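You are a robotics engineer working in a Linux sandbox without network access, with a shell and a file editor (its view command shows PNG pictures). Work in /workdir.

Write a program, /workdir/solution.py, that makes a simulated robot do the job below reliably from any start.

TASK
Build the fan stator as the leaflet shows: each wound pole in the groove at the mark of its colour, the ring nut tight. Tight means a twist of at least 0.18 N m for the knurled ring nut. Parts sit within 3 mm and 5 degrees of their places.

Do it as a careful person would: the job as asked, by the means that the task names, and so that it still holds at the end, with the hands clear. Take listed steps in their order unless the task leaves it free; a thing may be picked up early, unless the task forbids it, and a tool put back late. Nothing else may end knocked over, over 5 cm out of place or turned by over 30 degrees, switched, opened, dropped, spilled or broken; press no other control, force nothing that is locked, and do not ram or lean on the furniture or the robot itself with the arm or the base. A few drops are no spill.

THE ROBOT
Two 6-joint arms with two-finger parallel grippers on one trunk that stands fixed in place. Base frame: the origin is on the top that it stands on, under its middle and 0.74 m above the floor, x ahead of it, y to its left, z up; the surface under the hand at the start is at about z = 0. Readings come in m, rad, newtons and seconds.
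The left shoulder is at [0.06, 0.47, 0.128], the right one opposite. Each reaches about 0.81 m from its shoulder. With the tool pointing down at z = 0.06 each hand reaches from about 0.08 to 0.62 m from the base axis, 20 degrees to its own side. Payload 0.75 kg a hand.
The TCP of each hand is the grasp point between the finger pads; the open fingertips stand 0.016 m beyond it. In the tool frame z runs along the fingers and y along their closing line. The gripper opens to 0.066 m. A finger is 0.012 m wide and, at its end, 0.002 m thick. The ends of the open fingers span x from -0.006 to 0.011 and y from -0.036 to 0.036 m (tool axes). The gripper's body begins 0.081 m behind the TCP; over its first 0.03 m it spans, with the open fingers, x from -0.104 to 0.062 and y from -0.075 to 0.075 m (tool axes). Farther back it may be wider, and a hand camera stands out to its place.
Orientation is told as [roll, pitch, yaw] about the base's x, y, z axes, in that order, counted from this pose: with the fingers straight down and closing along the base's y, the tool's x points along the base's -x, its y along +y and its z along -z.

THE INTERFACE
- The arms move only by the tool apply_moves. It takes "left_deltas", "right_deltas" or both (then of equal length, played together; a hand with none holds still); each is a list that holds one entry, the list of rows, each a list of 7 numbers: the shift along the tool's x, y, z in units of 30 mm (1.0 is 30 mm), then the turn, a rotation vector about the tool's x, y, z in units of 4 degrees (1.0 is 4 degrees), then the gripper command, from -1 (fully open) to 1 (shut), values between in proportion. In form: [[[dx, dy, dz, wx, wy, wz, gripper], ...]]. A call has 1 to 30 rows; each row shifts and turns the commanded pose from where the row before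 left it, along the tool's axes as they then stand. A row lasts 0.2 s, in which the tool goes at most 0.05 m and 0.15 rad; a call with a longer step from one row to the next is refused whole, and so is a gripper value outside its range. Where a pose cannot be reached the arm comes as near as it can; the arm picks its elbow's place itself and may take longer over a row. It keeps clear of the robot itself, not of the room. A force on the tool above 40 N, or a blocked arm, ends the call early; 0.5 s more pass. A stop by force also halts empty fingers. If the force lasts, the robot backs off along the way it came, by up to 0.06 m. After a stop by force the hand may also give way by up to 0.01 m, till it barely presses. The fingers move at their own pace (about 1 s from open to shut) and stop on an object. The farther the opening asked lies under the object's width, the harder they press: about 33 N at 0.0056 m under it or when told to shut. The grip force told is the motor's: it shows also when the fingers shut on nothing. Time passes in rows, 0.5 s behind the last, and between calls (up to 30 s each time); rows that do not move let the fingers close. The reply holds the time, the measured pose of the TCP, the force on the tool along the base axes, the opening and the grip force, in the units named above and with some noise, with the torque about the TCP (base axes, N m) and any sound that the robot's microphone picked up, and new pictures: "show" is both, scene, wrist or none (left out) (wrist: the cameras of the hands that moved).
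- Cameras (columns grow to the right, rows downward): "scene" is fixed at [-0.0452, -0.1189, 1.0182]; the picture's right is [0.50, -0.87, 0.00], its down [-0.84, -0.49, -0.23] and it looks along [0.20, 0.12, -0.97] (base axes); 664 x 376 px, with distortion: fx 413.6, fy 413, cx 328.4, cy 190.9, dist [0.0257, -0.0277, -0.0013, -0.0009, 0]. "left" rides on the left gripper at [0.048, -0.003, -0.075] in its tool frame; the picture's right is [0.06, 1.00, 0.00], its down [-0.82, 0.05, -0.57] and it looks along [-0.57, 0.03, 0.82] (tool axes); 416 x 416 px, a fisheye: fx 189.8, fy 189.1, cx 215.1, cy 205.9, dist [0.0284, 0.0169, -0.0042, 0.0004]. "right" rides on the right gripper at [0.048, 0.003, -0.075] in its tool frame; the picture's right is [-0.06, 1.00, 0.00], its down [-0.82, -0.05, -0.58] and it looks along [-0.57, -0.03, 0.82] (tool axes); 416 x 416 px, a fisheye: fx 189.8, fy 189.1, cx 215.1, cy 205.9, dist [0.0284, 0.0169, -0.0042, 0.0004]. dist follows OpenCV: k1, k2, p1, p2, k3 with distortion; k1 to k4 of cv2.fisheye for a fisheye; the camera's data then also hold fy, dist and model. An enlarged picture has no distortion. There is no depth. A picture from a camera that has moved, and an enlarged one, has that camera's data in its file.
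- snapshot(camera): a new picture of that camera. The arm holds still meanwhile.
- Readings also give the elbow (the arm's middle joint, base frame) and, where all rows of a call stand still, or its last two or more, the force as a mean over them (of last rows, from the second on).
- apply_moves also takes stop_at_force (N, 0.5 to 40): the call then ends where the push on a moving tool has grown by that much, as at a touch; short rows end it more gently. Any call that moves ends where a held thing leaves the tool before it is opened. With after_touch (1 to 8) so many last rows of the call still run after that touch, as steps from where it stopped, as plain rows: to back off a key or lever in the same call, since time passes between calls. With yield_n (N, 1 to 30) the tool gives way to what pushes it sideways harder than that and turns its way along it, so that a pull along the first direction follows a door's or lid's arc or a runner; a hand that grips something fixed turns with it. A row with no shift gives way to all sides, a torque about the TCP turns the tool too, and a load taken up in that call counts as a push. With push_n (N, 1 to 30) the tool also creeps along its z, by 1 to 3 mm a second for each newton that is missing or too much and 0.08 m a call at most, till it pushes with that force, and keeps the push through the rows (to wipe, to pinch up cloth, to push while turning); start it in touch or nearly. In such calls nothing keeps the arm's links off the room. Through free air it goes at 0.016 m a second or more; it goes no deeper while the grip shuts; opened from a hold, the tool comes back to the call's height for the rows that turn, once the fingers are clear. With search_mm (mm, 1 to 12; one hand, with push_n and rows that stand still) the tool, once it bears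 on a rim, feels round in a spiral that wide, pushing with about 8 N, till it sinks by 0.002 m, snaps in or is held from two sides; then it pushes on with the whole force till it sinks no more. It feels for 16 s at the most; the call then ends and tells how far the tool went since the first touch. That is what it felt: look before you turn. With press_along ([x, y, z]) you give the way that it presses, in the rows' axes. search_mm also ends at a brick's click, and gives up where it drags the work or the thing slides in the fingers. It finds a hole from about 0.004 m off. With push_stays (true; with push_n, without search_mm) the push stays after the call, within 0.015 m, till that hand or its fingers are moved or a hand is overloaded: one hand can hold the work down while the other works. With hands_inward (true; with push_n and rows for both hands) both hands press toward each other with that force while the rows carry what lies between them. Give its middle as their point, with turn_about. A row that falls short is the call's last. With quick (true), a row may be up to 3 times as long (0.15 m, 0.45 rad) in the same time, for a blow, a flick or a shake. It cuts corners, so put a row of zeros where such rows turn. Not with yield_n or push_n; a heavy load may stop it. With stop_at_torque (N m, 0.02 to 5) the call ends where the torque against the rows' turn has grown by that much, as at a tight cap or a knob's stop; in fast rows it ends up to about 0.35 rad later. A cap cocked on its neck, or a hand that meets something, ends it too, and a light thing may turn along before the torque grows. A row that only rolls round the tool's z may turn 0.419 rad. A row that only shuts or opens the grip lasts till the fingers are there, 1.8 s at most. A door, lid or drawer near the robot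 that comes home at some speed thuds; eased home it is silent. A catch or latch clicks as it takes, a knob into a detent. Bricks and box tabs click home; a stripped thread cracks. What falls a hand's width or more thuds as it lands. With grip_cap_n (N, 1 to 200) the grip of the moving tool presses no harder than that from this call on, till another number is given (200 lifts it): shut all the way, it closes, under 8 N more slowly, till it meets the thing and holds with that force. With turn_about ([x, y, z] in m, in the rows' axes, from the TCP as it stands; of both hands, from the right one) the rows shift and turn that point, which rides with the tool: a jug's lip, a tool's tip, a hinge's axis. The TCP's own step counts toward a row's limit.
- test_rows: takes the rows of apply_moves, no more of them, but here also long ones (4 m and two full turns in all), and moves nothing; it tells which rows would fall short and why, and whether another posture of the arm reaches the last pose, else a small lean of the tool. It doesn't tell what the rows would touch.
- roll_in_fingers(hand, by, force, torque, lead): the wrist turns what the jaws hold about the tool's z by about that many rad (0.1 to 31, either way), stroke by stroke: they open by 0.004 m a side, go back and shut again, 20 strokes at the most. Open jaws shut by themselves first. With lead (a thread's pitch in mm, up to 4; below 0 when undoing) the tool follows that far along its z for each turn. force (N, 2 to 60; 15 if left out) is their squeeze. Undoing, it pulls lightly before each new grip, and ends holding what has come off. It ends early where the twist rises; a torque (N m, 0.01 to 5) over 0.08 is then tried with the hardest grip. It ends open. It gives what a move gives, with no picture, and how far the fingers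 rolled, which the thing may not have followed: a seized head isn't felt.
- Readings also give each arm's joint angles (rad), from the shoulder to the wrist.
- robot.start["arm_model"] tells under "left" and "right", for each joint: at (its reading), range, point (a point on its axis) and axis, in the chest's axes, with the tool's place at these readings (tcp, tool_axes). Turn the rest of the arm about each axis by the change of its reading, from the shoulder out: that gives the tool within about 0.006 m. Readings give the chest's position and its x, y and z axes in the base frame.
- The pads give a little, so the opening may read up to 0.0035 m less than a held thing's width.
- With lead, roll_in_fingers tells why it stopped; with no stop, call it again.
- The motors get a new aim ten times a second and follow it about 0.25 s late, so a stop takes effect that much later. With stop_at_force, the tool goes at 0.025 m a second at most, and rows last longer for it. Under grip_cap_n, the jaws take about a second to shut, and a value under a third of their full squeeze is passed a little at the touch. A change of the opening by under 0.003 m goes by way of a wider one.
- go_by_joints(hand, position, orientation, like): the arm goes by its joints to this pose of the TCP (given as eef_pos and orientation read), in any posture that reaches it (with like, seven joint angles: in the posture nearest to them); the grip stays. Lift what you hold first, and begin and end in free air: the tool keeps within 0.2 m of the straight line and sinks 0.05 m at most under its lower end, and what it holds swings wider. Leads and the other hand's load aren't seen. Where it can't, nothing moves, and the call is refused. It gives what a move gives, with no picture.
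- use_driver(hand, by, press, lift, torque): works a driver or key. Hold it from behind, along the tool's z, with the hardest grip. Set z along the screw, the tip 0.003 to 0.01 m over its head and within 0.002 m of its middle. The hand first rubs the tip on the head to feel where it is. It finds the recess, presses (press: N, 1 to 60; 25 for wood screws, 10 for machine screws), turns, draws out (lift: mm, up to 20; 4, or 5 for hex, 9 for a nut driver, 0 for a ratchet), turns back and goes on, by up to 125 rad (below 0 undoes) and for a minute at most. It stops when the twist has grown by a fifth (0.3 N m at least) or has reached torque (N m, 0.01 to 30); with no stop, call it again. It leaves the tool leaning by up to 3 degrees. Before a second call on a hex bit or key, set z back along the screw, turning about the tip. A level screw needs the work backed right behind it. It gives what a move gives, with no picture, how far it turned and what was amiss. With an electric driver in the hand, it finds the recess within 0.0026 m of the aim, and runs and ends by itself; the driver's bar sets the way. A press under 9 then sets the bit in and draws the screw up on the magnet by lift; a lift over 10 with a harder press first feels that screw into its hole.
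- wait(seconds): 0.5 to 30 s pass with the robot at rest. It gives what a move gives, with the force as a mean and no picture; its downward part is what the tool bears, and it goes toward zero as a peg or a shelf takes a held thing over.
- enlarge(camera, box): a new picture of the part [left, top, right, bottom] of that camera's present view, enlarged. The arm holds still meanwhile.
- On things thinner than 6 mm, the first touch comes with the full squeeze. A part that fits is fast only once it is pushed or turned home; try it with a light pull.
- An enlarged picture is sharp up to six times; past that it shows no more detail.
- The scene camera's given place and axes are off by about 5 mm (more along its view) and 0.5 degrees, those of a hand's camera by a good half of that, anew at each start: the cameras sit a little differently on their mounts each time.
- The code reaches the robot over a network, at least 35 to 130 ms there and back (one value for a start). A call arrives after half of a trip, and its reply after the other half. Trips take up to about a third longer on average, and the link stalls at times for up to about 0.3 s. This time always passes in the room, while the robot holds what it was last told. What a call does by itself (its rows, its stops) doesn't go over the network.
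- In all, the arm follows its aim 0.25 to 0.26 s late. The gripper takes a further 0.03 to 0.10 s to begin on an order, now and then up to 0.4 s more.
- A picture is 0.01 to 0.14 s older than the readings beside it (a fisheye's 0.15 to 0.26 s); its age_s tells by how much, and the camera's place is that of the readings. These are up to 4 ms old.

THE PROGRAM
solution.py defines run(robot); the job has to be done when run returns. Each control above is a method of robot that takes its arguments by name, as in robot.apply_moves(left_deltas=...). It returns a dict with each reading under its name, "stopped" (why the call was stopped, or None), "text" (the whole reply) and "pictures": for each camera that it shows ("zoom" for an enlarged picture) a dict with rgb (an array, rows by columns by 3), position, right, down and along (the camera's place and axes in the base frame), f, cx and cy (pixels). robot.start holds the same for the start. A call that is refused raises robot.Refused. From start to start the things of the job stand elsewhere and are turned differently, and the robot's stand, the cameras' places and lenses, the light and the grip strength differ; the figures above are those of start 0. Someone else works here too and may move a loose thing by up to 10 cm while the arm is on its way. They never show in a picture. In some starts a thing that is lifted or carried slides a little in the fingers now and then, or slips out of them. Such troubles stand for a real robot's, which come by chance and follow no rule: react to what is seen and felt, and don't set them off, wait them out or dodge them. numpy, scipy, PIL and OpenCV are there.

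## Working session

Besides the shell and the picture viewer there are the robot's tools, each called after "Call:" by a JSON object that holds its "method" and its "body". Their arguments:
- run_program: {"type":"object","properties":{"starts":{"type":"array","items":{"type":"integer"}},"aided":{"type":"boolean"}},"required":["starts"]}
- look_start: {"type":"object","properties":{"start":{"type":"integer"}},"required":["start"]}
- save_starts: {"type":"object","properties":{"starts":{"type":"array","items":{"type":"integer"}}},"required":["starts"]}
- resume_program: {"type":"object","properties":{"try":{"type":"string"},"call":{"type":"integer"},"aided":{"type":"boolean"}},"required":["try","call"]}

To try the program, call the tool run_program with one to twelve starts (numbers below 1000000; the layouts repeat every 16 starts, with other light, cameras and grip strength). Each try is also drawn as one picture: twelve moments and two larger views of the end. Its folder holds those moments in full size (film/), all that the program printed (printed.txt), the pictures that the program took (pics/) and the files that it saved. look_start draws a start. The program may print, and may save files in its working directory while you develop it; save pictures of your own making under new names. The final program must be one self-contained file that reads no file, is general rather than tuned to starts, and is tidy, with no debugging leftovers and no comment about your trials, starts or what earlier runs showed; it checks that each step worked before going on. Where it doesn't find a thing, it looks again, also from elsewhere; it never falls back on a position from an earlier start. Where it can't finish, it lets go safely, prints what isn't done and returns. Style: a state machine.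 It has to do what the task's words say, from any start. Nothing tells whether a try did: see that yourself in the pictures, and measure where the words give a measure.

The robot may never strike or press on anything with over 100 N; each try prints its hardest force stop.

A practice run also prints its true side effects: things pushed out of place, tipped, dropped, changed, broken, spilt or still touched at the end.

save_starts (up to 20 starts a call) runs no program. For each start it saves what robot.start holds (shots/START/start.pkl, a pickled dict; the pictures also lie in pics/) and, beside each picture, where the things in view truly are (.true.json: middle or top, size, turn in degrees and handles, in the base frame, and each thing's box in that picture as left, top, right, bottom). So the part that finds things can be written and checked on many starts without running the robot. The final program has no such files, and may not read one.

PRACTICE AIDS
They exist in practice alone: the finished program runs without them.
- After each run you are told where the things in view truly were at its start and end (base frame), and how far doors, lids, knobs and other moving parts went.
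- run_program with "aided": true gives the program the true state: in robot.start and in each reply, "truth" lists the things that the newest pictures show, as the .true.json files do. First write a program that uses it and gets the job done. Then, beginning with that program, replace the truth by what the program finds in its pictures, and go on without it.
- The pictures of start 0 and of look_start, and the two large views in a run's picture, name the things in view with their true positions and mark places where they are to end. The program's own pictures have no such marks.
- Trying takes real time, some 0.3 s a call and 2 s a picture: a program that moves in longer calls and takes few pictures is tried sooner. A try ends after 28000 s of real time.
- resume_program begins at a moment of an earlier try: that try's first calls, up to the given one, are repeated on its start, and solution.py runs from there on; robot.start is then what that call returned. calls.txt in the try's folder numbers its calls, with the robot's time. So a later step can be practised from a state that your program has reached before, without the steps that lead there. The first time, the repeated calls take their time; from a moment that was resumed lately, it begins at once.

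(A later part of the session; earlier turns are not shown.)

```bash
cd /workdir && cat src/a_*.py src/b_*.py src/c_*.py
```

```text
import collections
import contextlib
import functools
import itertools

import cv2
import numpy as np
from scipy.optimize import least_squares
from scipy.spatial import ConvexHull
from scipy.spatial.transform import Rotation

MM = 0.001
DEG = np.pi / 180
X, Y, Z = np.eye(3)
TOOL_DOWN = np.diag([-1.0, 1.0, -1.0])


# ---------------------------------------------------------------- poses

def turn(vector):
    return cv2.Rodrigues(np.asarray(vector, float))[0]


def turn_vector(matrix):
    return Rotation.from_matrix(matrix).as_rotvec()


def pose(rotation=np.eye(3), position=(0, 0, 0)):
    out = np.eye(4)
    out[:3, :3], out[:3, 3] = rotation, position
    return out


def shift(vector):
    return pose(position=vector)


def inverse(frame):
    return pose(frame[:3, :3].T, -frame[:3, :3].T @ frame[:3, 3])


def apply(frame, points):
    return np.asarray(points) @ frame[:3, :3].T + frame[:3, 3]


def nudged(frame, step, pivot=(0, 0, 0)):
    """The frame shifted by step[:3] and turned by step[3:] about its own point pivot."""
    rotation = turn(step[3:]) @ frame[:3, :3]
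    return pose(rotation, apply(frame, pivot) + step[:3] - rotation @ pivot)


def difference(goal, frame, pivot=(0, 0, 0)):
    """The step for which nudged(frame, step, pivot) is the goal."""
    return np.r_[apply(goal, pivot) - apply(frame, pivot), turn_vector(goal[:3, :3] @ frame[:3, :3].T)]


def norm(vectors):
    return np.linalg.norm(vectors, axis=-1)


def unit(vectors):
    return vectors / np.maximum(norm(vectors), 1e-12)[..., None]


def heading(angle):
    return np.array([np.cos(angle), np.sin(angle), 0.0])


def wrapped(angle):
    return (angle + np.pi) % (2 * np.pi) - np.pi


def swing(start, end):
    """The smallest rotation that takes one direction to another."""
    axis = np.cross(start, end)
    return turn(unit(axis) * np.arctan2(norm(axis), start @ end))


def raster(count, cell):
    """A square of points round the origin, in the plane of x and y."""
    steps = (np.arange(count) - (count - 1) / 2) * cell
    return np.stack(np.meshgrid(steps, steps, [0.0]), -1)[:, :, 0]


def tool_down(yaw, position):
    return pose(turn(Z * yaw) @ TOOL_DOWN, position)
# ---------------------------------------------------------------- shapes of the parts

NOTHING, STEEL, PLASTIC, COPPER, CREAM, RED, YELLOW, BLUE, BLACK, BRASS, TRACK, TIN = range(12)


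class Shape:
    """A union of convex solids, each given by its corners in mm and its material."""

    def __init__(self, solids, spacing=0.8):
        planes, owners, edges = [], [], []
        for index, (corners, _) in enumerate(solids):
            hull = ConvexHull(np.asarray(corners, float))
            faces = np.unique(hull.equations.round(5), axis=0)
            planes.append(faces)
            owners += [index] * len(faces)
            for i, j in ((i, j) for i, near in enumerate(hull.neighbors) for j in near if i < j):
                first, second = hull.equations[[i, j], :3]
                if first @ second < 0.99999:
                    a, b = hull.points[np.intersect1d(hull.simplices[i], hull.simplices[j])]
                    count = max(1, round(norm(b - a) / spacing))
                    edges += [np.r_[(a + (b - a) * (k + 0.5) / count) * MM, unit(b - a), first, second, index]
                              for k in range(count)]
        planes, edges = np.vstack(planes), np.array(edges)
        self.normals, self.offsets = planes[:, :3].astype(np.float32), planes[:, 3] * MM
        self.first_plane = np.searchsorted(owners, np.arange(len(solids)))
        self.materials = np.array([material for _, material in solids])
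        self.solids = [np.asarray(corners, float) * MM for corners, _ in solids]
        self.corners = np.vstack(self.solids)
        self.centre = (self.corners.min(0) + self.corners.max(0)) / 2
        self.radius = norm(self.corners - self.centre).max()
        self.points, self.tangents, self.left, self.right = np.split(edges[:, :12], 4, axis=1)
        self.owners = edges[:, 12].astype(int)

    def cast(self, eye, directions):
        """Distance to the first solid along each ray from the eye, and that solid's number or -1."""
        slope = self.normals @ directions.T.astype(np.float32)
        slope[slope == 0] = 1e-9
        reach = -(self.normals @ eye + self.offsets).astype(np.float32)[:, None] / slope
        entries, exits = np.where(slope < 0, reach, 0), np.where(slope > 0, reach, 9)
        distance, solid = np.full(len(directions), 9.0), np.full(len(directions), -1)
        for index, (a, b) in enumerate(zip(self.first_plane, np.r_[self.first_plane[1:], len(slope)])):
            entry = entries[a:b].max(0)
            hit = (entry < exits[a:b].min(0)) & (entry < distance)
            distance[hit], solid[hit] = entry[hit], index
        return distance, solid

    def gap(self, points):
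        """How far points lie outside the shape at least; below zero inside it."""
        gaps = norm(points - self.centre) - self.radius
        near = gaps < 45 * MM
        if near.any():
            heights = points[near].astype(np.float32) @ self.normals.T + self.offsets.astype(np.float32)
            gaps[near] = np.maximum.reduceat(heights, self.first_plane, axis=1).min(1)
        return gaps

    def material_of(self, solid):
        return np.where(solid < 0, NOTHING, self.materials[solid])

    def outline(self, eye, wanted):
        """Edge points seen from the eye: place, direction across, foreshortening, material behind and ahead."""
        sight = unit(self.points - eye)
        front_left, front_right = (sight * self.left).sum(1) < 0, (sight * self.right).sum(1) < 0
        sharp = (self.left * self.right).sum(1) < 0.75
        across = np.cross(sight, self.tangents)
        chosen = wanted & ((front_left ^ front_right) | (front_left & front_right & sharp)) & (norm(across) > 0.2)
        points, across, lengths, owners = self.points[chosen], unit(across[chosen]), norm(across[chosen]), self.owners[chosen]
        depth = norm(points - eye)
        (d0, s0), (d1, s1) = (self.cast(eye, unit(points + side * across - eye)) for side in (-0.15 * MM, 0.15 * MM))
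        m0, m1 = self.material_of(s0), self.material_of(s1)
        seen = (np.minimum(d0, d1) > depth - 1.2 * MM) & ((s0 == owners) | (s1 == owners))
        crease = ((m0 == STEEL) | (m0 == BRASS)) & ((s0 == s1) | (np.abs(d0 - d1) > 3 * MM))
        keep = seen & ((m0 != m1) | crease)
        return points[keep], across[keep], lengths[keep], m0[keep], m1[keep]


def prism(polygon, bottom, top):
    return np.array([(x, y, z) for z in (bottom, top) for x, y in polygon], float)


def mirrored(half):
    return list(half) + [(x, -y) for x, y in half]


def circle(radius, count=32):
    return [radius * heading(2 * np.pi * k / count)[:2] for k in range(count)]


def block(near, far, half_width, bottom, top, bevel=0.0):
    corners = prism(mirrored([(near, half_width), (far, half_width)]), bottom, top)
    inward = np.sign(corners.mean(0) - corners) * bevel
    return np.vstack([corners + inward * (1 - axis) for axis in (X, Y, Z)]) if bevel else corners


def winding(x, half_width, bottom, top, radius):
    arc = [(radius * np.cos(a), radius * np.sin(a)) for a in np.linspace(0, np.pi / 2, 4)]
    return [(x, side * (half_width - radius + dy), z)
            for dy, dz in arc for side in (1, -1) for z in (top - radius + dz, bottom + radius - dz)]


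# The hub's frame stands on the bench under the shaft; its x points at a red mark.
GROOVES = 9
PITCH = 2 * np.pi / GROOVES
MARKS = (RED, YELLOW, BLUE)
PLATE_TOP, DISC_TOP, HUB_TOP, SHAFT_TOP = 12 * MM, 18 * MM, 43 * MM, 68 * MM
MARK_RADIUS = 64.25 * MM


def hub_solids():
    corner = np.tan(PITCH / 2)
    flank = np.array([(20.15, 4.97, 0), (26.0, 3.11, 0), (26.0, 26.0 * corner, 0)])
    tooth = np.vstack([flank, flank[:2] * (1, -1, 1) @ turn(Z * PITCH).T])[:, :2]
    turns = [turn(Z * PITCH * k).T for k in range(GROOVES)]
    core = [(np.array([20.15, 20.15 * corner, 0]) @ t)[:2] for t in turns]
    return ([(prism(circle(69.05, 48), 12, 18), CREAM), (prism(core, 18, 43), STEEL),
             (np.vstack([prism(circle(5.95, 16), 43, 67), prism(circle(5.03, 16), 43, 68)]), STEEL)]
            + [(prism(tooth, 18, 43) @ t, STEEL) for t in turns]
            + [(block(59.7, 68.8, 7, 17.9, 18.1) @ t, MARKS[k % 3]) for k, t in enumerate(turns)])


# A pole's frame is that of the hub turned to its groove and raised to the disc: x runs from dovetail to shoe.
def pole_solids():
    return [(prism(mirrored([(20.5, 4.5), (26.6, 2.5)]), 4.85, 24.9), STEEL),
            (block(26.6, 29.15, 5, 4.85, 24.9), STEEL),
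            (block(29.15, 31.55, 8.9, 0, 29.7, 0.5), PLASTIC),
            (winding(31.55, 8, 2, 28, 2.5) + winding(52.2, 12.4, 2, 28, 2.5), COPPER),
            (block(52.2, 54.45, 13.9, 0, 29.7, 0.5), PLASTIC),
            (block(40.7, 54.3, 5.9, 28, 45, 0.7), PLASTIC),
            (prism(mirrored([(54.45, 17), (56.2, 17), (58.0, 9), (58.7, 2)]), 4.85, 24.9), STEEL),
            *((prism(circle(1.35, 14), 44, 45.5) + (47.4, y, 0), TIN) for y in (-3, 3))]


DOVETAIL = np.array([23, 0, 5]) * MM


# The frames of ring and nut lie in the middle of their lower faces.
def ring_solids(*radii):
    bands = zip(radii, itertools.cycle([TRACK, BLACK]))
    return [(prism(circle(27), 0, 10), BLACK)] + [(prism(circle(radius), 5, 10.01 + 0.01 * layer), material)
                                                  for layer, (radius, material) in enumerate(bands)]


def nut_solids(*section):
    return [([radius * heading((k + side) * 18 * DEG) + z * Z for radius, z in section for side in (0, 1)], BRASS)
            for k in range(20)]


@functools.lru_cache(32)
def fingers(opening, spacing=1e4):
    """The shape of both fingers, in a frame between their tips."""
    corners = np.array([(-5.1, 0, 0), (5.1, 0.3, 0), (-5.1, 1.5, 0), (5.1, 1.5, 0), (-20.7, 4.5, -46), (20.7, 4.5, -46),
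                        (-16.1, 15.4, -46), (16.1, 15.4, -46)]) + Y * opening / 2 / MM
    return Shape([(corners * (1, side, 1), BLACK) for side in (1, -1)], spacing)


def turned_over(shape):
    """The motion that takes a round part onto itself with its faces swapped."""
    return pose(turn(X * np.pi), 2 * shape.centre)


def slab(near, far, half_width, bottom, top):
    return Shape([(block(near, far, half_width, bottom, top), NOTHING)], 1e4)


HUB, POLE = Shape(hub_solids(), 1.5), Shape(pole_solids(), 0.7)
BOBBIN = Shape([(np.vstack([block(29.15, 31.55, 8.9, 0, 29.7), block(52.2, 54.45, 13.9, 0, 29.7)]), NOTHING)], 1e4)
HUB_CORE = Shape([(prism(circle(26.3, 18), 18, 42.5), STEEL), (prism(circle(5.9, 12), 42, 68), STEEL)], 1e4)
RING, MERGED_RING = Shape(ring_solids(25.2, 23.0, 21.7, 19.5, 18.2, 16.0), 4.0), Shape(ring_solids(25.2, 16.0), 4.0)
NUT = Shape(nut_solids((6.2, 1), (7.1, 0), (13.55, 0), (13.55, 13), (7.1, 13), (6.2, 12)), 2.0)
NUT_FACE = Shape(nut_solids((7.1, 12.95), (13.5, 12.95), (13.5, 13), (7.1, 13)), 2.0)
# A part goes by its telling colour.
SHAPES = {RED: POLE, YELLOW: POLE, BLUE: POLE, COPPER: RING, BRASS: NUT}
NAMES = {RED: "red pole", YELLOW: "yellow pole", BLUE: "blue pole", COPPER: "connection ring", BRASS: "ring nut"}
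LEAFLET_STEPS = [RED] * 3 + [YELLOW] * 3 + [BLUE] * 3 + [COPPER, BRASS]
# ---------------------------------------------------------------- pictures

TABLE_TINT = np.array([0.79, 1.0, 0.88])
# Tints are red - green and green - blue, as shares of the brightness, and how much lighter than its ground it is.
COLOUR = {NOTHING: (-0.02, 0.01, 0), STEEL: (0, 0, 0), BLACK: (0, 0, 0), CREAM: (0.01, 0.065, 0), BRASS: (0.04, 0.11, 0),
          COPPER: (0.21, 0.15, 0), RED: (0.35, 0.01, 0), YELLOW: (0.08, 0.26, 0), BLUE: (-0.09, -0.23, 0),
          TRACK: (0.08, 0.06, 0.1), TIN: (0, 0.02, 0)}
# Middle and half width of the hue in degrees, and the least strength of the tint.
HUES = {RED: (0, 13, 0.13), COPPER: (36, 22, 0.10), YELLOW: (75, 15, 0.14), BLUE: (248, 18, 0.12),
        BRASS: (75, 22, 0.05)}


class View:
    """One picture, white-balanced, with its lens and the camera's frame."""

    def __init__(self, picture, gains, frame):
        self.picture, self.frame = picture, frame
        self.rgb = np.asarray(picture["rgb"], np.float32) * np.float32(gains)
        self.focus = np.array([picture["f"], picture.get("fy", picture["f"])])
        self.middle = np.array([picture["cx"], picture["cy"]])
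        self.model, self.dist = picture.get("model"), np.array(picture.get("dist", ()), float)
        self.size = np.array(self.rgb.shape[1::-1])
        smooth = cv2.GaussianBlur(self.rgb, (0, 0), 0.7)
        red, green, blue = cv2.split(smooth)
        total = red + green + blue + 20
        self.chroma = cv2.merge([(red - green) / total, (green - blue) / total])
        self.light = np.log(smooth + 15)
        self.tint = np.dstack([self.chroma, 0.2 * self.light[..., 0]])

    def merged(self, width):
        """The view with dark lines up to this width in pixels filled in."""
        kernel = cv2.getStructuringElement(cv2.MORPH_ELLIPSE, (int(width) | 1,) * 2)
        return View(dict(self.picture, rgb=cv2.morphologyEx(self.rgb, cv2.MORPH_CLOSE, kernel)), np.ones(3), self.frame)

    def share(self, material, darker=0.35):
        """For each pixel, from 0 to 1, how much it has the colour of this material; black is so much darker than most."""
        if material == BLACK:
            light = self.light.mean(2)
            return np.clip((np.percentile(light, 75) - light - darker) / 0.2, 0, 1) * np.float32(norm(self.chroma) < 0.05)
        middle, half, least = HUES[material]
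        strength, hue = cv2.cartToPolar(*cv2.split(self.chroma), angleInDegrees=True)
        off = np.abs((hue - middle + 180) % 360 - 180)
        return np.clip(0.5 + (half - off) / 6, 0, 1) * np.clip(0.5 + (strength / least - 1) * 2, 0, 1)

    def pixels(self, points):
        """Where points, given in the camera's frame, show in the picture."""
        if self.model == "fisheye":
            radius = norm(points[..., :2])
            angle = np.arctan2(radius, points[..., 2])
            bent = angle * np.polyval(np.r_[self.dist[::-1], 1], angle ** 2)
            flat = points[..., :2] * (bent / np.maximum(radius, 1e-9))[..., None]
        else:
            flat = points[..., :2] / np.maximum(points[..., 2:], 1e-4)
            if self.model == "radial":
                square = np.minimum((flat ** 2).sum(-1, keepdims=True), 1.5)
                flat = flat * (1 + self.dist[0] * square + self.dist[1] * square ** 2)
        return flat * self.focus + self.middle

    def project(self, points):
        return self.pixels(apply(inverse(self.frame), points))

    def inside(self, pixels, margin=0):
        return ((pixels >= margin) & (pixels <= self.size - 1 - margin)).all(-1)

    def ray(self, pixel):
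        """The direction, in the base frame, in which a pixel looks."""
        flat = np.zeros(2)
        for _ in range(12):
            angle = norm(flat)
            direction = np.r_[unit(flat) * np.sin(angle), np.cos(angle)]
            flat = flat + 0.7 * (pixel - self.pixels(direction)) / self.focus
        return self.frame[:3, :3] @ direction


def sample(image, pixels):
    return cv2.remap(image, pixels.astype(np.float32), None, cv2.INTER_LINEAR, borderMode=cv2.BORDER_REPLICATE)


def camera_frame(picture):
    axes = np.array([picture["right"], picture["down"], picture["along"]]).T
    return pose(Rotation.from_matrix(axes).as_matrix(), picture["position"])


def facing(direction):
    """A camera's axes when it is swung to look along this direction."""
    return swing(Z, unit(direction))


class Eye:
    """A camera of the robot; its colours are balanced on the green bench."""

    def __init__(self, robot, name):
        self.robot, self.name = robot, name
        self.gains, self.bench_pixels = np.ones(3), 2000
        self.place = camera_frame(robot.start["pictures"][name])
        self.balance(robot.start["pictures"][name])
        self.lens = View(robot.start["pictures"][name], self.gains, self.place)

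    @property
    def camera(self):
        return self.place

    def balance(self, picture):
        rgb = np.asarray(picture["rgb"], float).reshape(-1, 3)
        red, green, blue = rgb.T
        bench = rgb[(green > 1.12 * red) & (green > 1.02 * blue) & (green > 40) & (green < 230)]
        if len(bench) > self.bench_pixels:
            self.gains, self.bench_pixels = TABLE_TINT / np.median(bench / bench[:, 1:2], axis=0), len(bench)

    def screens(self):
        """Shapes, with their poses in the camera's frame, that always stand in this camera's way."""
        return []

    def snapshot(self):
        picture = self.robot.snapshot(camera=self.name)["pictures"][self.name]
        self.balance(picture)
        return View(picture, self.gains, self.camera)

    def close_up(self, point, radius):
        """An enlarged picture of the ball round the point, or None where the camera can't see it."""
        middle = apply(inverse(self.camera), point)
        if middle[2] < 0.55 * norm(middle) or not self.lens.inside(self.lens.pixels(middle)):
            return None
        rim = self.lens.pixels(middle + radius * np.array([X, Y, -X, -Y]) @ facing(middle).T)
        half = int(np.clip(np.ptp(rim, axis=0).max() / 2, 35, 150))
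        left, top = np.clip((rim.min(0) + rim.max(0)) / 2, half, self.lens.size - half).astype(int) - half
        box = [int(left), int(top), int(left + 2 * half), int(top + 2 * half)]
        return View(self.robot.enlarge(camera=self.name, box=box)["pictures"]["zoom"], self.gains, self.camera)


class Fit:
    """Lays a shape's edges over those of an enlarged picture; poses are in the camera's frame."""

    def __init__(self, view, shape, colour=RED, screens=()):
        self.view, self.shape, self.screens = view, shape, screens
        self.tints = np.array([COLOUR[colour if m == PLASTIC else m] for m in range(len(COLOUR) + 1)], np.float32)

    def edges(self, frame):
        """Visible edge points with their pixels, normals, expected change of tint and weights."""
        view, shape = self.view, self.shape
        wanted = view.inside(view.pixels(apply(frame, shape.points)), 3)
        points, across, lengths, behind, ahead = shape.outline(inverse(frame)[:3, 3], wanted)
        placed = apply(frame, points)
        free = np.ones(len(points), bool)
        for screen, place in self.screens:
            for side in (-0.5 * MM, 0.5 * MM):
                rays = unit(apply(frame, points + side * across)) @ place[:3, :3]
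                free &= screen.cast(inverse(place)[:3, 3], rays)[0] > norm(placed) + 0.5 * MM
        pixels = view.pixels(placed)
        along = np.cross(unit(placed), across @ frame[:3, :3].T)
        normals = unit(view.pixels(placed + 1e-4 * along) - pixels)[:, ::-1] * (1, -1)
        normals *= np.sign(((view.pixels(apply(frame, points + 1e-4 * across)) - pixels) * normals).sum(1))[:, None]
        return points[free], pixels[free], normals[free], (self.tints[ahead] - self.tints[behind])[free], lengths[free]

    def cover(self, frame, material, share):
        """The mean of a share over where this material of the shape should show; 0 if little of it is in sight."""
        middle = apply(frame, self.shape.centre)
        rays = unit(middle + raster(24, self.shape.radius / 12).reshape(-1, 3) @ facing(middle).T)
        distance, solid = self.shape.cast(inverse(frame)[:3, 3], rays @ frame[:3, :3])
        drawn = self.shape.material_of(solid) == material
        shown = drawn & self.view.inside(self.view.pixels(rays))
        for screen, place in self.screens:
            shown &= screen.cast(inverse(place)[:3, 3], rays @ place[:3, :3])[0] > distance
        return sample(share, self.view.pixels(rays[shown])[None]).mean() if shown.sum() > 0.35 * drawn.sum() else 0.0

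    def response(self, pixels, normals, change, offsets, width):
        """How well the picture shows each edge at each offset along its normal, about 1 for a clear one."""
        steps = np.arange(offsets[0] - width, offsets[-1] + width + 0.01, 0.5)
        line = pixels[:, None] + normals[:, None] * steps[:, None]
        aside = normals[:, None, ::-1] * (1.2, -1.2)
        count = round(2 * width)

        def contrast(image):
            total = np.cumsum(sum(sample(image, line + k * aside) for k in (-1, 0, 1)) / 3, axis=1)
            total = np.concatenate([0 * total[:, :1], total], axis=1)
            ahead = total[:, 2 * count + 1:] - total[:, count + 1:-count]
            return (ahead - total[:, count:-count - 1] + total[:, :-2 * count - 1]) / count

        size = norm(change)
        tinted = (contrast(self.view.tint) * unit(change)[:, None]).sum(2) / np.maximum(size, 0.05)[:, None]
        plain = norm(contrast(self.view.light)) / 0.5
        return np.where(size[:, None] > 0.12, np.maximum(tinted, 0), plain)

    def scan(self, frame, moves, width):
        """For each shift of the pose, how much of its edges the picture shows, blurred to this width in pixels."""
        edges = self.edges(frame)
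        if len(edges[0]) < 20:
            return np.zeros(len(moves))
        every = max(1, len(edges[0]) // 350)
        points, _, normals, change, lengths = (column[::every] for column in edges)
        at, half = self.view.pixels(apply(frame, points)[:, None] + moves), normals[:, None] * width
        size = norm(change)[:, None]
        tinted = ((sample(self.view.tint, at + half) - sample(self.view.tint, at - half)) * change[:, None]).sum(2)
        plain = norm(sample(self.view.light, at + half) - sample(self.view.light, at - half)) / 0.5
        return every * lengths @ (np.where(size > 0.12, tinted / np.maximum(size, 0.05) ** 2, plain).clip(0, 0.8) - 0.1)

    def slide(self, frame, reach):
        """The pose moved across the picture, by at most reach, to where most edges agree."""
        span = reach * self.view.focus[0] / apply(frame, self.shape.centre)[2]
        count = int(min(span / 1.5, 15)) + 1
        moves = raster(2 * count + 1, reach / count).reshape(-1, 3)
        score = self.scan(frame, moves, max(1.5, span / count))
        return shift(moves[np.argmax(score - 0.05 * (score.max() + 1) * (norm(moves) / reach) ** 2)]) @ frame

    def refine(self, frame, reaches=(6, 4, 2.5, 2, 1.5), slack=(0.01, 0.2), pivot=None):
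        """Robust least squares on the edges; slack says how far (m, rad) the first guess may be off at the pivot."""
        first, centre = frame, self.shape.centre if pivot is None else pivot
        prior = np.repeat(1 / np.array(slack), 3) * 3
        self.quality = self.evidence = 0.0
        for reach in reaches:
            points, pixels, normals, change, lengths = self.edges(frame)
            if len(points) < 20:
                return frame
            offsets = np.arange(-2 * reach - 1, 2 * reach + 1.01) / 2
            response = self.response(pixels, normals, change, offsets, min(round(reach + 0.9) / 2, 3))
            best = 1 + np.argmax((np.sqrt(response) * np.exp(-0.25 * (offsets / reach) ** 2))[:, 1:-1], axis=1)
            before, peak, after = (response[np.arange(len(best)), best + k] for k in (-1, 0, 1))
            found = offsets[best] + np.clip(0.25 * (before - after) / np.minimum(before - 2 * peak + after, -1e-6), -0.5, 0.5)
            strength = np.clip((peak - 0.06) / 0.3, 0, 1) * (peak >= np.maximum(before, after))
            targets = pixels + normals * found[:, None]
            for _ in range(4):
                placed = apply(frame, points)
                miss = ((targets - self.view.pixels(placed)) * normals).sum(1)
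                pull = np.c_[normals, -(normals * placed[:, :2]).sum(1) / placed[:, 2]] * self.view.focus[0] / placed[:, 2:]
                jacobian = np.c_[pull, np.cross(placed - apply(frame, centre), pull)]
                weight = lengths * strength / (1 + (miss / (0.3 * reach)) ** 2)
                weighted = jacobian.T * weight
                step = np.linalg.solve(weighted @ jacobian + np.diag(prior ** 2),
                                       weighted @ miss + prior ** 2 * difference(first, frame, centre))
                frame = nudged(frame, step, centre)
            self.quality = np.average(strength * (np.abs(miss) < 0.67 * reach), weights=lengths)
            self.evidence = (self.quality - 0.1) * lengths.sum()
        return frame
```

```bash
cd /workdir && cat src/d_*.py
```

```text
# ---------------------------------------------------------------- finding parts in a close picture

# Which way is up, in its own frame, for a pole that stands, lies on a side or lies on its shoe.
POLE_RESTS = unit(np.array([(0, 0, 1), (0.31, 0.95, 0), (0.31, -0.95, 0), (-1, 0, 0)]))


class PoleFinder:
    """Gives a pole's whole pose: outlines from all sides make the guesses, edges refine them."""
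    CELLS, CELL, PLAY, DISTANCE = 30, 2 * MM, 4, 0.15

    def __init__(self, count=260):
        height = 1 - (2 * np.arange(count) + 1) / count
        around = np.arange(count) * np.pi * (3 - 5 ** 0.5)
        self.sights = [facing(np.sqrt(1 - h * h) * heading(a) + h * Z) for h, a in zip(height, around)]
        rays = unit(raster(self.CELLS, self.CELL).reshape(-1, 3) + self.DISTANCE * Z)
        outlines = []
        for sight in self.sights:
            seen = POLE.material_of(POLE.cast(POLE.centre - self.DISTANCE * sight[:, 2], rays @ sight.T)[1])
            for material in (PLASTIC, COPPER):
                mask = (seen == material).astype(np.float32).reshape(self.CELLS, -1)
                outlines.append(cv2.GaussianBlur(mask, (0, 0), 0.5))
        self.outlines = np.array(outlines).reshape(count, -1)

    def guesses(self, view, shares, point):
        """Likely poses, in the camera's frame, of the pole whose middle is near the point."""
        plastic, copper = (cv2.GaussianBlur(s, (0, 0), 0.35 * self.CELL * view.focus[0] / point[2]) for s in shares)
        gains = cv2.merge([2.0 * plastic - 0.8 + 0.2 * copper, 1.6 * copper - 0.7 + 0.2 * plastic])
        grid = raster(self.CELLS + 2 * self.PLAY, self.CELL)
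        turns = [facing(point) @ turn(Z * a) for a in np.arange(0, 360, 12) * DEG]
        scores = []
        for axes in turns:
            patch = sample(gains, view.pixels(point + grid @ axes.T))
            windows = np.lib.stride_tricks.sliding_window_view(patch, (self.CELLS, self.CELLS), (0, 1))
            scores.append(self.outlines @ windows.reshape(-1, self.outlines.shape[1]).T)
        scores = np.array(scores)
        best, place = scores.max(2), scores.argmax(2)
        rotations = np.einsum("aij,bkj->abik", np.array(turns), np.array(self.sights))
        up = np.einsum("i,abij->abj", view.frame[2, :3], rotations)
        choices = [(np.where(up @ rest > np.cos(16 * DEG), best, -1e9).argmax(), rest) for rest in POLE_RESTS]
        free = np.where(up[..., 2] > -0.4, best, -1e9).ravel()
        for _ in range(4):
            index = free.argmax()
            choices.append((index, up.reshape(-1, 3)[index]))
            free[np.einsum("abij,ij->ab", rotations, rotations.reshape(-1, 3, 3)[index]).ravel() > 2.8] = -1e9
        frames = []
        for index, upward in choices:
            a, b = np.unravel_index(index, best.shape)
            if best[a, b] > 0.6 * best.max():
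                row, column = np.array(divmod(place[a, b], 2 * self.PLAY + 1)) - self.PLAY
                middle = point + turns[a] @ np.array([column, row, 0]) * self.CELL
                frames.append(pose(rotations[a, b] @ swing(upward, up[a, b]), middle) @ shift(-POLE.centre))
        return frames

    @staticmethod
    def agreement(view, shares, frame):
        """How well the plastic and the copper of a pole at this pose cover those of the picture, 0 to 1."""
        middle = apply(frame, POLE.centre)
        points = middle + raster(56, 1.05 * MM).reshape(-1, 3) @ facing(middle).T
        solid = POLE.cast(inverse(frame)[:3, 3], unit(points) @ frame[:3, :3])[1]
        near = cv2.dilate((solid >= 0).astype(np.uint8).reshape(56, 56), np.ones((7, 7))).ravel() > 0
        pixels = view.pixels(points)
        common = either = 0
        for material, share in zip((PLASTIC, COPPER), shares):
            drawn = (POLE.material_of(solid) == material)[near & view.inside(pixels)]
            shown = sample(share, pixels[None])[0][near & view.inside(pixels)]
            common, either = common + (drawn * shown).sum(), either + np.maximum(drawn, shown).sum()
        return common / max(either, 1)

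    def find(self, view, colour, point, known=None):
        """The pose in the base frame, and its score, of the pole of this colour near the point."""
        shares, fit = (view.share(colour), view.share(COPPER)), Fit(view, POLE, colour)
        to_camera = inverse(view.frame)
        middle = apply(to_camera, point)
        for radius in (36 * MM, 28 * MM):
            grid = middle + raster(40, radius / 20).reshape(-1, 3) @ facing(middle).T
            weight = sample(shares[0] + 0.5 * shares[1], view.pixels(grid)[None])[0] * (norm(grid - middle) < radius)
            if weight.sum() < 20:
                return None, 0.0
            middle = weight @ grid / weight.sum()
        frames = self.guesses(view, shares, middle)
        if known is not None:
            frames.append(fit.slide(to_camera @ known, 5 * MM))
        scale = view.focus[0] / middle[2] * MM
        found = []
        for frame in frames:
            frame = fit.refine(frame, np.maximum(np.array([3, 2.2, 1.6, 1.2, 0.9, 0.7, 0.5, 0.4]) * scale, 1.5))
            placed = view.frame @ frame
            lowest = apply(placed, POLE.corners)[:, 2].min()
            resting = (POLE_RESTS @ placed[2, :3]).max() > np.cos(6 * DEG)
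            score = self.agreement(view, shares, frame) + 0.5 * fit.quality + 0.02 * resting
            found.append((score - 10 * max(0, -lowest - 6 * MM), len(found), placed))
        return max(found)[::-2] if found else (None, 0.0)


def find_round(view, shape, point, known=None, screens=()):
    """The pose in the base frame, and its score, of the ring or the nut near the point; a level one is preferred."""
    to_camera = inverse(view.frame)
    scale = view.focus[0] / apply(to_camera, point)[2] * MM
    fit = rough = Fit(view, shape, screens=screens)
    leans = [(0, 1), (27, 6), (85, 8)]
    if shape is RING:
        rough, leans = Fit(view.merged(2.6 * scale), MERGED_RING, screens=screens), leans + [(155, 6), (180, 1)]
        body, coloured = BLACK, np.maximum(view.share(BLACK, 0.05), view.share(COPPER) * 0.5)
    else:
        body, coloured = BRASS, cv2.dilate(view.share(BRASS) * np.float32(norm(view.chroma) < 0.21), np.ones((3, 3)))

    def rated(guess):
        level = abs(guess[2, 2]) > np.cos(3 * DEG)
        slack = (0.01, 0.01 if level else 0.3)
        frame = rough.slide(rough.slide(to_camera @ guess, 16 * MM), 3 * MM)
        frame = rough.refine(frame, np.maximum(np.array([0.15, 0.11, 0.07]) * shape.radius / MM * scale, 1.5), slack)
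        frame = fit.refine(frame, np.maximum(np.array([1.2, 0.9, 0.7, 0.5, 0.4]) * scale, 1.5), slack)
        match = np.clip(2 * fit.cover(frame, body, coloured) - 0.4, 0, 1)
        return match * fit.evidence * (1.2 if level else 1), match * fit.quality, view.frame @ frame

    found = [rated(pose(turn(heading(2 * np.pi * k / count) * lean * DEG), point) @ shift(-shape.centre))
             for lean, count in leans for k in range(count)] + ([] if known is None else [rated(known)])
    best = max(found, key=lambda entry: entry[0])[2]
    face, axis = apply(best, 2 * shape.centre), best[:3, 2]
    sight = unit(face - view.frame[:3, 3])
    for normal in (Z * np.sign(axis[2]), 2 * (axis @ sight) * sight - axis):
        found.append(rated(pose(swing(axis, normal) @ best[:3, :3], face) @ shift(-2 * shape.centre)))
    _, score, frame = max(found, key=lambda entry: entry[0])
    if shape is NUT and frame[:3, 2] @ (Z if known is None else known[:3, 2] + 0.3 * Z) < 0:
        frame = frame @ turned_over(NUT)
    return frame, score


MARK_PLACES = np.array([heading(PITCH * k) * MARK_RADIUS + Z * DISC_TOP for k in range(GROOVES)])


def blobs(mask, least):
    _, _, stats, middles = cv2.connectedComponentsWithStats(mask.astype(np.uint8))
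    return middles[1:][stats[1:, cv2.CC_STAT_AREA] >= least]


def guess_hub(view, around):
    """The rough pose in the base frame at which a ring of coloured marks shows best."""
    cell = 2 * MM
    grid = raster(300, cell) + (around[0], around[1], DISC_TOP)
    pixels = view.project(grid)
    visible = view.inside(pixels) & (apply(inverse(view.frame), grid)[..., 2] > 0)
    shares = [sample(view.share(colour), pixels) * np.float32(visible) for colour in MARKS]
    spots = [cv2.blur(cv2.dilate(s, np.ones((5, 5))), (3, 3)) - 2 * cv2.blur(s, (17, 17)) for s in shares]
    found = []
    for yaw in np.arange(0, 120, 4) * DEG:
        steps = np.round(MARK_PLACES @ turn(Z * yaw).T / cell).astype(int)
        score = sum(np.roll(spots[k % 3], (-y, -x), (0, 1)) for k, (x, y, _) in enumerate(steps))
        found.append((score.max(), yaw, *grid.reshape(-1, 3)[score.argmax(), :2]))
    _, yaw, x, y = max(found)
    return pose(turn(Z * yaw), (x, y, 0))


def hub_by_marks(view, frame):
    """The hub's pose in the camera's frame, from a rough one and its coloured marks; None if too few show."""
    expected = view.pixels(apply(frame, MARK_PLACES))
    scale = view.focus[0] / frame[2, 3] * MM
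    spots = [np.vstack([blobs(view.share(colour) > 0.5, 25 * scale ** 2), [(1e4, 1e4)]]) for colour in MARKS]
    best, matches = 0, []
    for move in (spot - expected[k] for k in range(GROOVES) for spot in spots[k % 3][:-1]):
        gaps = [norm(spots[k % 3] - expected[k] - move) / scale for k in range(GROOVES)]
        score = sum(max(0, 11 - gap.min()) for gap in gaps)
        if score > best and norm(move) < 60 * scale:
            best, matches = score, [(k, spots[k % 3][gap.argmin()]) for k, gap in enumerate(gaps) if gap.min() < 11]
    if len(matches) < 5:
        return None
    numbers, pixels = map(np.array, zip(*matches))

    def misses(step):
        return np.r_[(view.pixels(apply(nudged(frame, step), MARK_PLACES[numbers])) - pixels).ravel(), step * np.repeat([30, 8], 3)]

    return nudged(frame, least_squares(misses, np.zeros(6), loss="soft_l1", x_scale=0.01).x)
```

```bash
cd /workdir && cat src/e_*.py src/f_*.py
```

```text
# ---------------------------------------------------------------- one arm: geometry, motion and camera

UPPER_ARM, FOREARM, HAND = np.array([0.0595, 0.0, 0.3]), 0.3, 0.1997
JOINTS = [0, 1, 3, 4, 5, 6]
WIDEST, FINGERTIPS = 66 * MM, np.array([3.3, 0, 16.3]) * MM
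# By how many rad weight (for each metre of reach) and friction keep each joint off its command.
SAG, FRICTION = np.array([0, 0.042, 0.022, 0, 0, 0]), np.array([0.003, 0.016, 0.009, 0.003, 0.005, 0.003])


class Halted(Exception):
    """An arm could not go where it was sent."""


def spin(axis, angles):
    cross = np.cross(np.eye(3), axis)
    angles = np.asarray(angles)[..., None, None]
    return np.eye(3) + np.sin(angles) * cross + (1 - np.cos(angles)) * (cross @ cross)


class Arm(Eye):
    """Joint angles here are the readings plus measured offsets; the tool's frame lies between the fingertips."""

    def __init__(self, robot, side):
        super().__init__(robot, side)
        model = robot.start["arm_model"][side]
        self.outward = 1 if side == "left" else -1
        self.shoulder = np.add(model["point"][1], robot.start["chest position"])
        self.signs = np.where([1, 0, 0, 1, 0, 1], -self.outward, 1.0)
        self.limits = np.array(model["range"])[JOINTS].T + [[0.12], [-0.12]]
        self.limits[0, [2, 4]] = 0.45, 0.2
        self.offsets, self.bias, self.tips = np.zeros(6), np.zeros(6), FINGERTIPS
        self.opening_asked, self.load = WIDEST, None
        self.read(robot.start)
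        self.command = self.reading.copy()
        self.mount = self.mount_given = inverse(self.tcp(self.joints)) @ self.place

    def links(self, joints):
        """Axes of upper arm and forearm, and the TCP's frame, for one or many postures."""
        q = np.moveaxis(np.asarray(joints) * self.signs, -1, 0)
        upper = spin(Z, q[0]) @ spin(Y, q[1])
        fore = upper @ spin(Y, q[2])
        tcp = np.zeros(q.shape[1:] + (4, 4))
        tcp[..., :3, :3], tcp[..., 3, 3] = fore @ spin(Z, q[3]) @ spin(Y, q[4]) @ spin(Z, q[5]), 1
        tcp[..., :3, 3] = self.shoulder + upper @ UPPER_ARM + fore[..., 2] * FOREARM + tcp[..., :3, 2] * HAND
        return upper, fore, tcp

    def tcp(self, joints):
        return self.links(joints)[2]

    def forward(self, joints):
        return self.tcp(joints) @ shift(self.tips)

    def solve_tcp(self, tcp):
        """Joint angles, elbow up, for one or many frames of the TCP; not a number where out of reach."""
        x, y, z = np.moveaxis(tcp[..., :3, 3] - tcp[..., :3, 2] * HAND - self.shoulder, -1, 0)
        length, crook = norm(UPPER_ARM), np.arctan2(UPPER_ARM[0], UPPER_ARM[2])
        cosine = (x * x + y * y + z * z - length ** 2 - FOREARM ** 2) / (2 * length * FOREARM)
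        bend = np.arccos(np.where(np.abs(cosine) < 1, cosine, np.nan))
        waist = np.arctan2(y, x)
        lean = np.arctan2(np.hypot(x, y), z) - np.arctan2(FOREARM * np.sin(bend), length + FOREARM * np.cos(bend))
        wrist = spin(Y, -lean - bend) @ spin(Z, -waist) @ tcp[..., :3, :3]
        return self.signs * np.stack([waist, lean - crook, bend + crook, np.arctan2(wrist[..., 1, 2], wrist[..., 0, 2]),
                                      np.arccos(np.clip(wrist[..., 2, 2], -1, 1)),
                                      np.arctan2(wrist[..., 2, 1], -wrist[..., 2, 0])], -1)

    def solve(self, tool):
        return self.solve_tcp(tool @ shift(-self.tips))

    def allows(self, joints, spare=0.0):
        return ((joints > self.limits[0] + spare) & (joints < self.limits[1] - spare)).all(-1)

    @property
    def joints(self):
        return self.reading + self.offsets

    @property
    def tool(self):
        return self.forward(self.joints)

    @property
    def camera(self):
        return self.tcp(self.joints) @ self.mount

    def screens(self):
        return [(fingers(self.opening + 0.5 * MM), inverse(self.camera) @ self.tool)]

    def read(self, reply):
        side = self.name
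        rotation = Rotation.from_euler("xyz", reply[side + "_orientation"]).as_matrix() @ TOOL_DOWN
        told = np.array(reply[side + "_joint angles"])[JOINTS]
        finer = wrapped(self.solve_tcp(pose(rotation, reply[side + "_eef_pos"])) - told)
        self.reading = told + finer if np.abs(finer).max() < 0.02 else told
        self.opening, self.torque = reply[side + "_opening"], np.array(reply[side + "_wrist_torque"])
        if self.load:
            self.load.frame = self.tool @ self.load.hold

    def play(self, rows, **options):
        """Plays rows of six numbers; returns why the arm stopped early, or None."""
        grip = np.clip(1 - 2 * self.opening_asked / WIDEST, -1, 1)
        rows = np.c_[rows, np.full(len(rows), grip)].round(9).tolist()
        reply = self.robot.apply_moves(**{self.name + "_deltas": [rows]}, **options)
        self.read(reply)
        return reply["stopped"] or ("out of reach" if "out of reach" in reply["text"] else None)

    def send(self, commands):
        """Goes through commanded joint angles, with rows put in wherever a step is longer than a row may be."""
        ends = np.vstack([self.command, commands])
        frames = self.tcp(ends)
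        steps = np.array([difference(b, a) for a, b in zip(frames, frames[1:])])
        counts = np.maximum(norm(steps[:, :3]) / 0.046, norm(steps[:, 3:]) / 0.14).astype(int) + 1
        ends = np.vstack([ends[:1]] + [np.linspace(a, b, n + 1)[1:] for a, b, n in zip(ends, ends[1:], counts)])
        frames = self.tcp(ends)
        steps = [inverse(a) @ b for a, b in zip(frames, frames[1:])]
        rows = [np.r_[s[:3, 3] / 0.03, turn_vector(s[:3, :3]) / (4 * DEG)] for s in steps]
        for first in range(0, len(rows), 30):
            stopped = self.play(rows[first:first + 30])
            self.command = ends[1:][first:first + 30][-1]
            if stopped or np.abs(self.reading - self.command).max() > 0.15:
                self.synchronise()
                raise Halted(stopped or "the arm fell short")

    def synchronise(self):
        """Stays in place and makes the commanded pose known exactly."""
        self.command = self.reading - self.lag(self.joints, 0)
        tcp = self.tcp(self.command)
        with contextlib.suppress(self.robot.Refused):
            self.read(self.robot.go_by_joints(
                hand=self.name, position=tcp[:3, 3].tolist(), like=np.insert(self.command, 2, 0).tolist(),
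                orientation=Rotation.from_matrix(tcp[:3, :3] @ TOOL_DOWN).as_euler("xyz").tolist()))

    def timed(self, path, stride):
        """Rows along a path of postures, at most stride (m) each, that start and end gently."""
        fine = np.vstack([np.linspace(a, b, 12, endpoint=False) for a, b in zip(path, path[1:])] + [path[-1]])
        frames = self.tcp(fine)
        turns = np.arccos(np.clip((np.einsum("nij,nij->n", frames[1:, :3, :3], frames[:-1, :3, :3]) - 1) / 2, -1, 1))
        cost = np.max([norm(np.diff(frames[:, :3, 3], axis=0)) / stride, turns / min(0.135, 5 * stride),
                       np.abs(np.diff(fine, axis=0)).max(1) / 0.16], axis=0)
        done = np.r_[0, np.cumsum(cost + 1e-9)]
        count = int(done[-1]) + 2
        speeds = np.minimum(np.minimum(np.arange(count), np.arange(count)[::-1]) + 0.5, 1)
        marks = np.cumsum(speeds) / speeds.sum() * done[-1]
        return np.stack([np.interp(marks, done, column) for column in fine.T], -1)

    def lag(self, joints, directions):
        """By how much weight and friction leave each joint off its command after a move in these directions."""
        reach = norm((self.tcp(joints)[:3, 3] - self.shoulder)[:2])
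        return SAG * (reach + 0.05) - FRICTION * directions + self.bias

    def follow(self, path, stride=0.045, free=True):
        """Goes through the postures with commands that lead each joint by its friction; learns in free air."""
        wanted = self.timed(np.vstack([self.joints, path]), stride)
        lag, anchor, directions = self.reading - self.command, self.joints, np.zeros(6)
        commands = []
        for joints in wanted:
            moving = np.abs(joints - anchor) > 0.002
            directions = np.where(moving, np.sign(joints - anchor), directions)
            anchor = np.where(moving, joints, anchor)
            commands.append(joints - self.offsets - np.where(directions, self.lag(joints, directions), lag))
        self.send(commands)
        if free:
            self.bias += np.where(directions, 0.3 * np.clip(self.joints - wanted[-1], -0.01, 0.01), 0)

    def glide(self, goal, stride=0.012, free=True):
        """Takes the tool along the straight line to a frame."""
        start = self.tool
        step = difference(goal, start)
        shares = np.linspace(0, 1, int(norm(step[:3]) / 0.01 + norm(step[3:]) / 0.1) + 2)[1:]
        path = self.solve(np.array([nudged(start, step * share) for share in shares]))
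        if not self.allows(path, -0.1).all():
            raise Halted("out of reach")
        self.follow(path, stride, free)

    def land(self, goal, tolerance=1.5 * MM):
        """Comes to a nearby frame with a small run-up of every joint, so that friction acts alike each time."""
        joints, directions = self.solve(goal), np.array([1, 1, -1, 1, 1, 1])
        if not self.allows(joints, -0.1):
            raise Halted("out of reach")
        for _ in range(3):
            if norm(self.tool[:3, 3] - goal[:3, 3]) < tolerance and np.abs(self.joints - joints).max() < 0.03:
                return
            final = joints - self.offsets - self.lag(joints, directions)
            self.send([final - directions * (2 * FRICTION + 0.01) * share for share in (1, 1, 0.6, 0.35, 0.2, 0.1, 0.05, 0)])
            self.bias += 0.7 * np.clip(self.joints - joints, -0.015, 0.015)

    def close_in(self, goal):
        """Comes to a frame close to things, and puts right what friction has left over."""
        for tolerance in (0.8 * MM, 1.6 * MM, 2.5 * MM):
            if norm(self.tool[:3, 3] - goal[:3, 3]) > tolerance:
                self.glide(goal, 0.005, free=False)

    def rise_to(self, height):
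        """Raises the tool straight up, if it is lower, and leans it where the arm's reach ends."""
        start, toward = self.tool, np.cross(Z, unit((self.shoulder - self.tool[:3, 3]) * (1, 1, 0)))
        if height > start[2, 3]:
            goals = [nudged(start, np.r_[0, 0, height - start[2, 3], toward * lean * DEG]) for lean in (0, 10, -10, 20, -20, 30)]
            self.glide(next((goal for goal in goals if self.allows(self.solve(goal), -0.1)), start), 0.007, free=False)

    def grip(self, opening, **options):
        self.opening_asked = opening
        self.play([np.zeros(6)], **options)

    def take(self, part, hold):
        self.load, part.hold, part.seat = part, hold, None

    def let_go(self, opening):
        if self.load:
            self.load.hold = self.load = None
        if self.opening_asked != opening:
            self.grip(opening)

    def press(self, force, rows=6, **options):
        """Pushes straight down with this force."""
        self.play([np.zeros(6)] * rows, push_n=force, press_along=(-self.tool[2, :3]).tolist(), **options)
        self.synchronise()

    def roll(self, angle, stride, **options):
        """Turns the last joint alone, clockwise as seen from behind; returns why it stopped early, or None."""
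        count = int(abs(angle) / stride) + 1
        for first in range(0, count, 30):
            rows = min(30, count - first)
            stopped = self.play([np.r_[np.zeros(5), angle / count / (4 * DEG)]] * rows, **options)
            self.command = self.command + np.r_[np.zeros(5), angle * rows / count * self.signs[5]]
            if stopped or "push_n" in options:
                self.synchronise()
            if stopped:
                return stopped
        return None

    def sightlines(self, point, distance, leans):
        """Tool frames all round, leaning by these degrees about x and y, from which the camera looks at the point."""
        sight = self.mount[:3, :3] @ (0, -np.sin(15 * DEG), np.cos(15 * DEG))
        focus = shift(self.tips - self.mount[:3, 3] - distance * sight)
        return np.array([tool_down(yaw * DEG, point) @ pose(turn(np.r_[lean, 0] * DEG)) @ focus
                         for yaw in range(0, 360, 20) for lean in leans])

    def find_fingertips(self):
        """Measures where the open fingertips are; returns whether they showed clearly."""
        view = self.close_up(self.tool[:3, 3], 45 * MM)
        fit = Fit(view, fingers(self.opening, 0.5))
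        frame = fit.refine(fit.slide(inverse(self.camera) @ self.tool, 6 * MM), (12, 8, 6, 4, 3, 2), (0.01, 0.003))
        tips = (self.mount @ frame)[:3, 3]
        if fit.quality < 0.4 or norm(tips - self.tips) > 10 * MM:
            return False
        self.tips = tips
        return True
# ---------------------------------------------------------------- the hub as the yardstick of both arms

class Calibration:
    """Finds the hub's place, the joints' offsets and the cameras' seats from pictures of the hub."""
    DOUBT = np.r_[0.03, 0.02, 0.02, 0.05, 0.05, 0.05, [0.003] * 3, [0.006] * 3]

    def __init__(self, arms, hub):
        self.arms, self.hub, self.sightings = arms, hub, []
        self.values = np.zeros(24)

    def add(self, arm, seen):
        """Takes in a pose of the hub in the camera's frame."""
        self.sightings.append((self.arms.index(arm), arm.reading, seen))
        first = self.hub

        def settings(x):
            return x[:24].reshape(2, 12), nudged(first, np.r_[x[24:26], 0, 0, 0, x[26]])

        def misses(x):
            values, hub = settings(x)
            out = [(values / self.DOUBT).ravel(), x[24:]]
            for index, reading, frame in self.sightings:
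                one = self.arms[index]
                camera = one.tcp(reading + values[index, :6]) @ nudged(one.mount_given, values[index, 6:])
                out.append(difference(camera @ frame, hub, 0.03 * Z) / np.repeat([1 * MM, 0.3 * DEG], 3))
            return np.concatenate(out)

        x = least_squares(misses, np.r_[self.values, 0, 0, 0], loss="soft_l1", f_scale=2, x_scale=0.01, max_nfev=12).x
        values, self.hub = settings(x)
        self.values = x[:24]
        for one, value in zip(self.arms, values):
            one.offsets, one.mount = value[:6], nudged(one.mount_given, value[6:])
```

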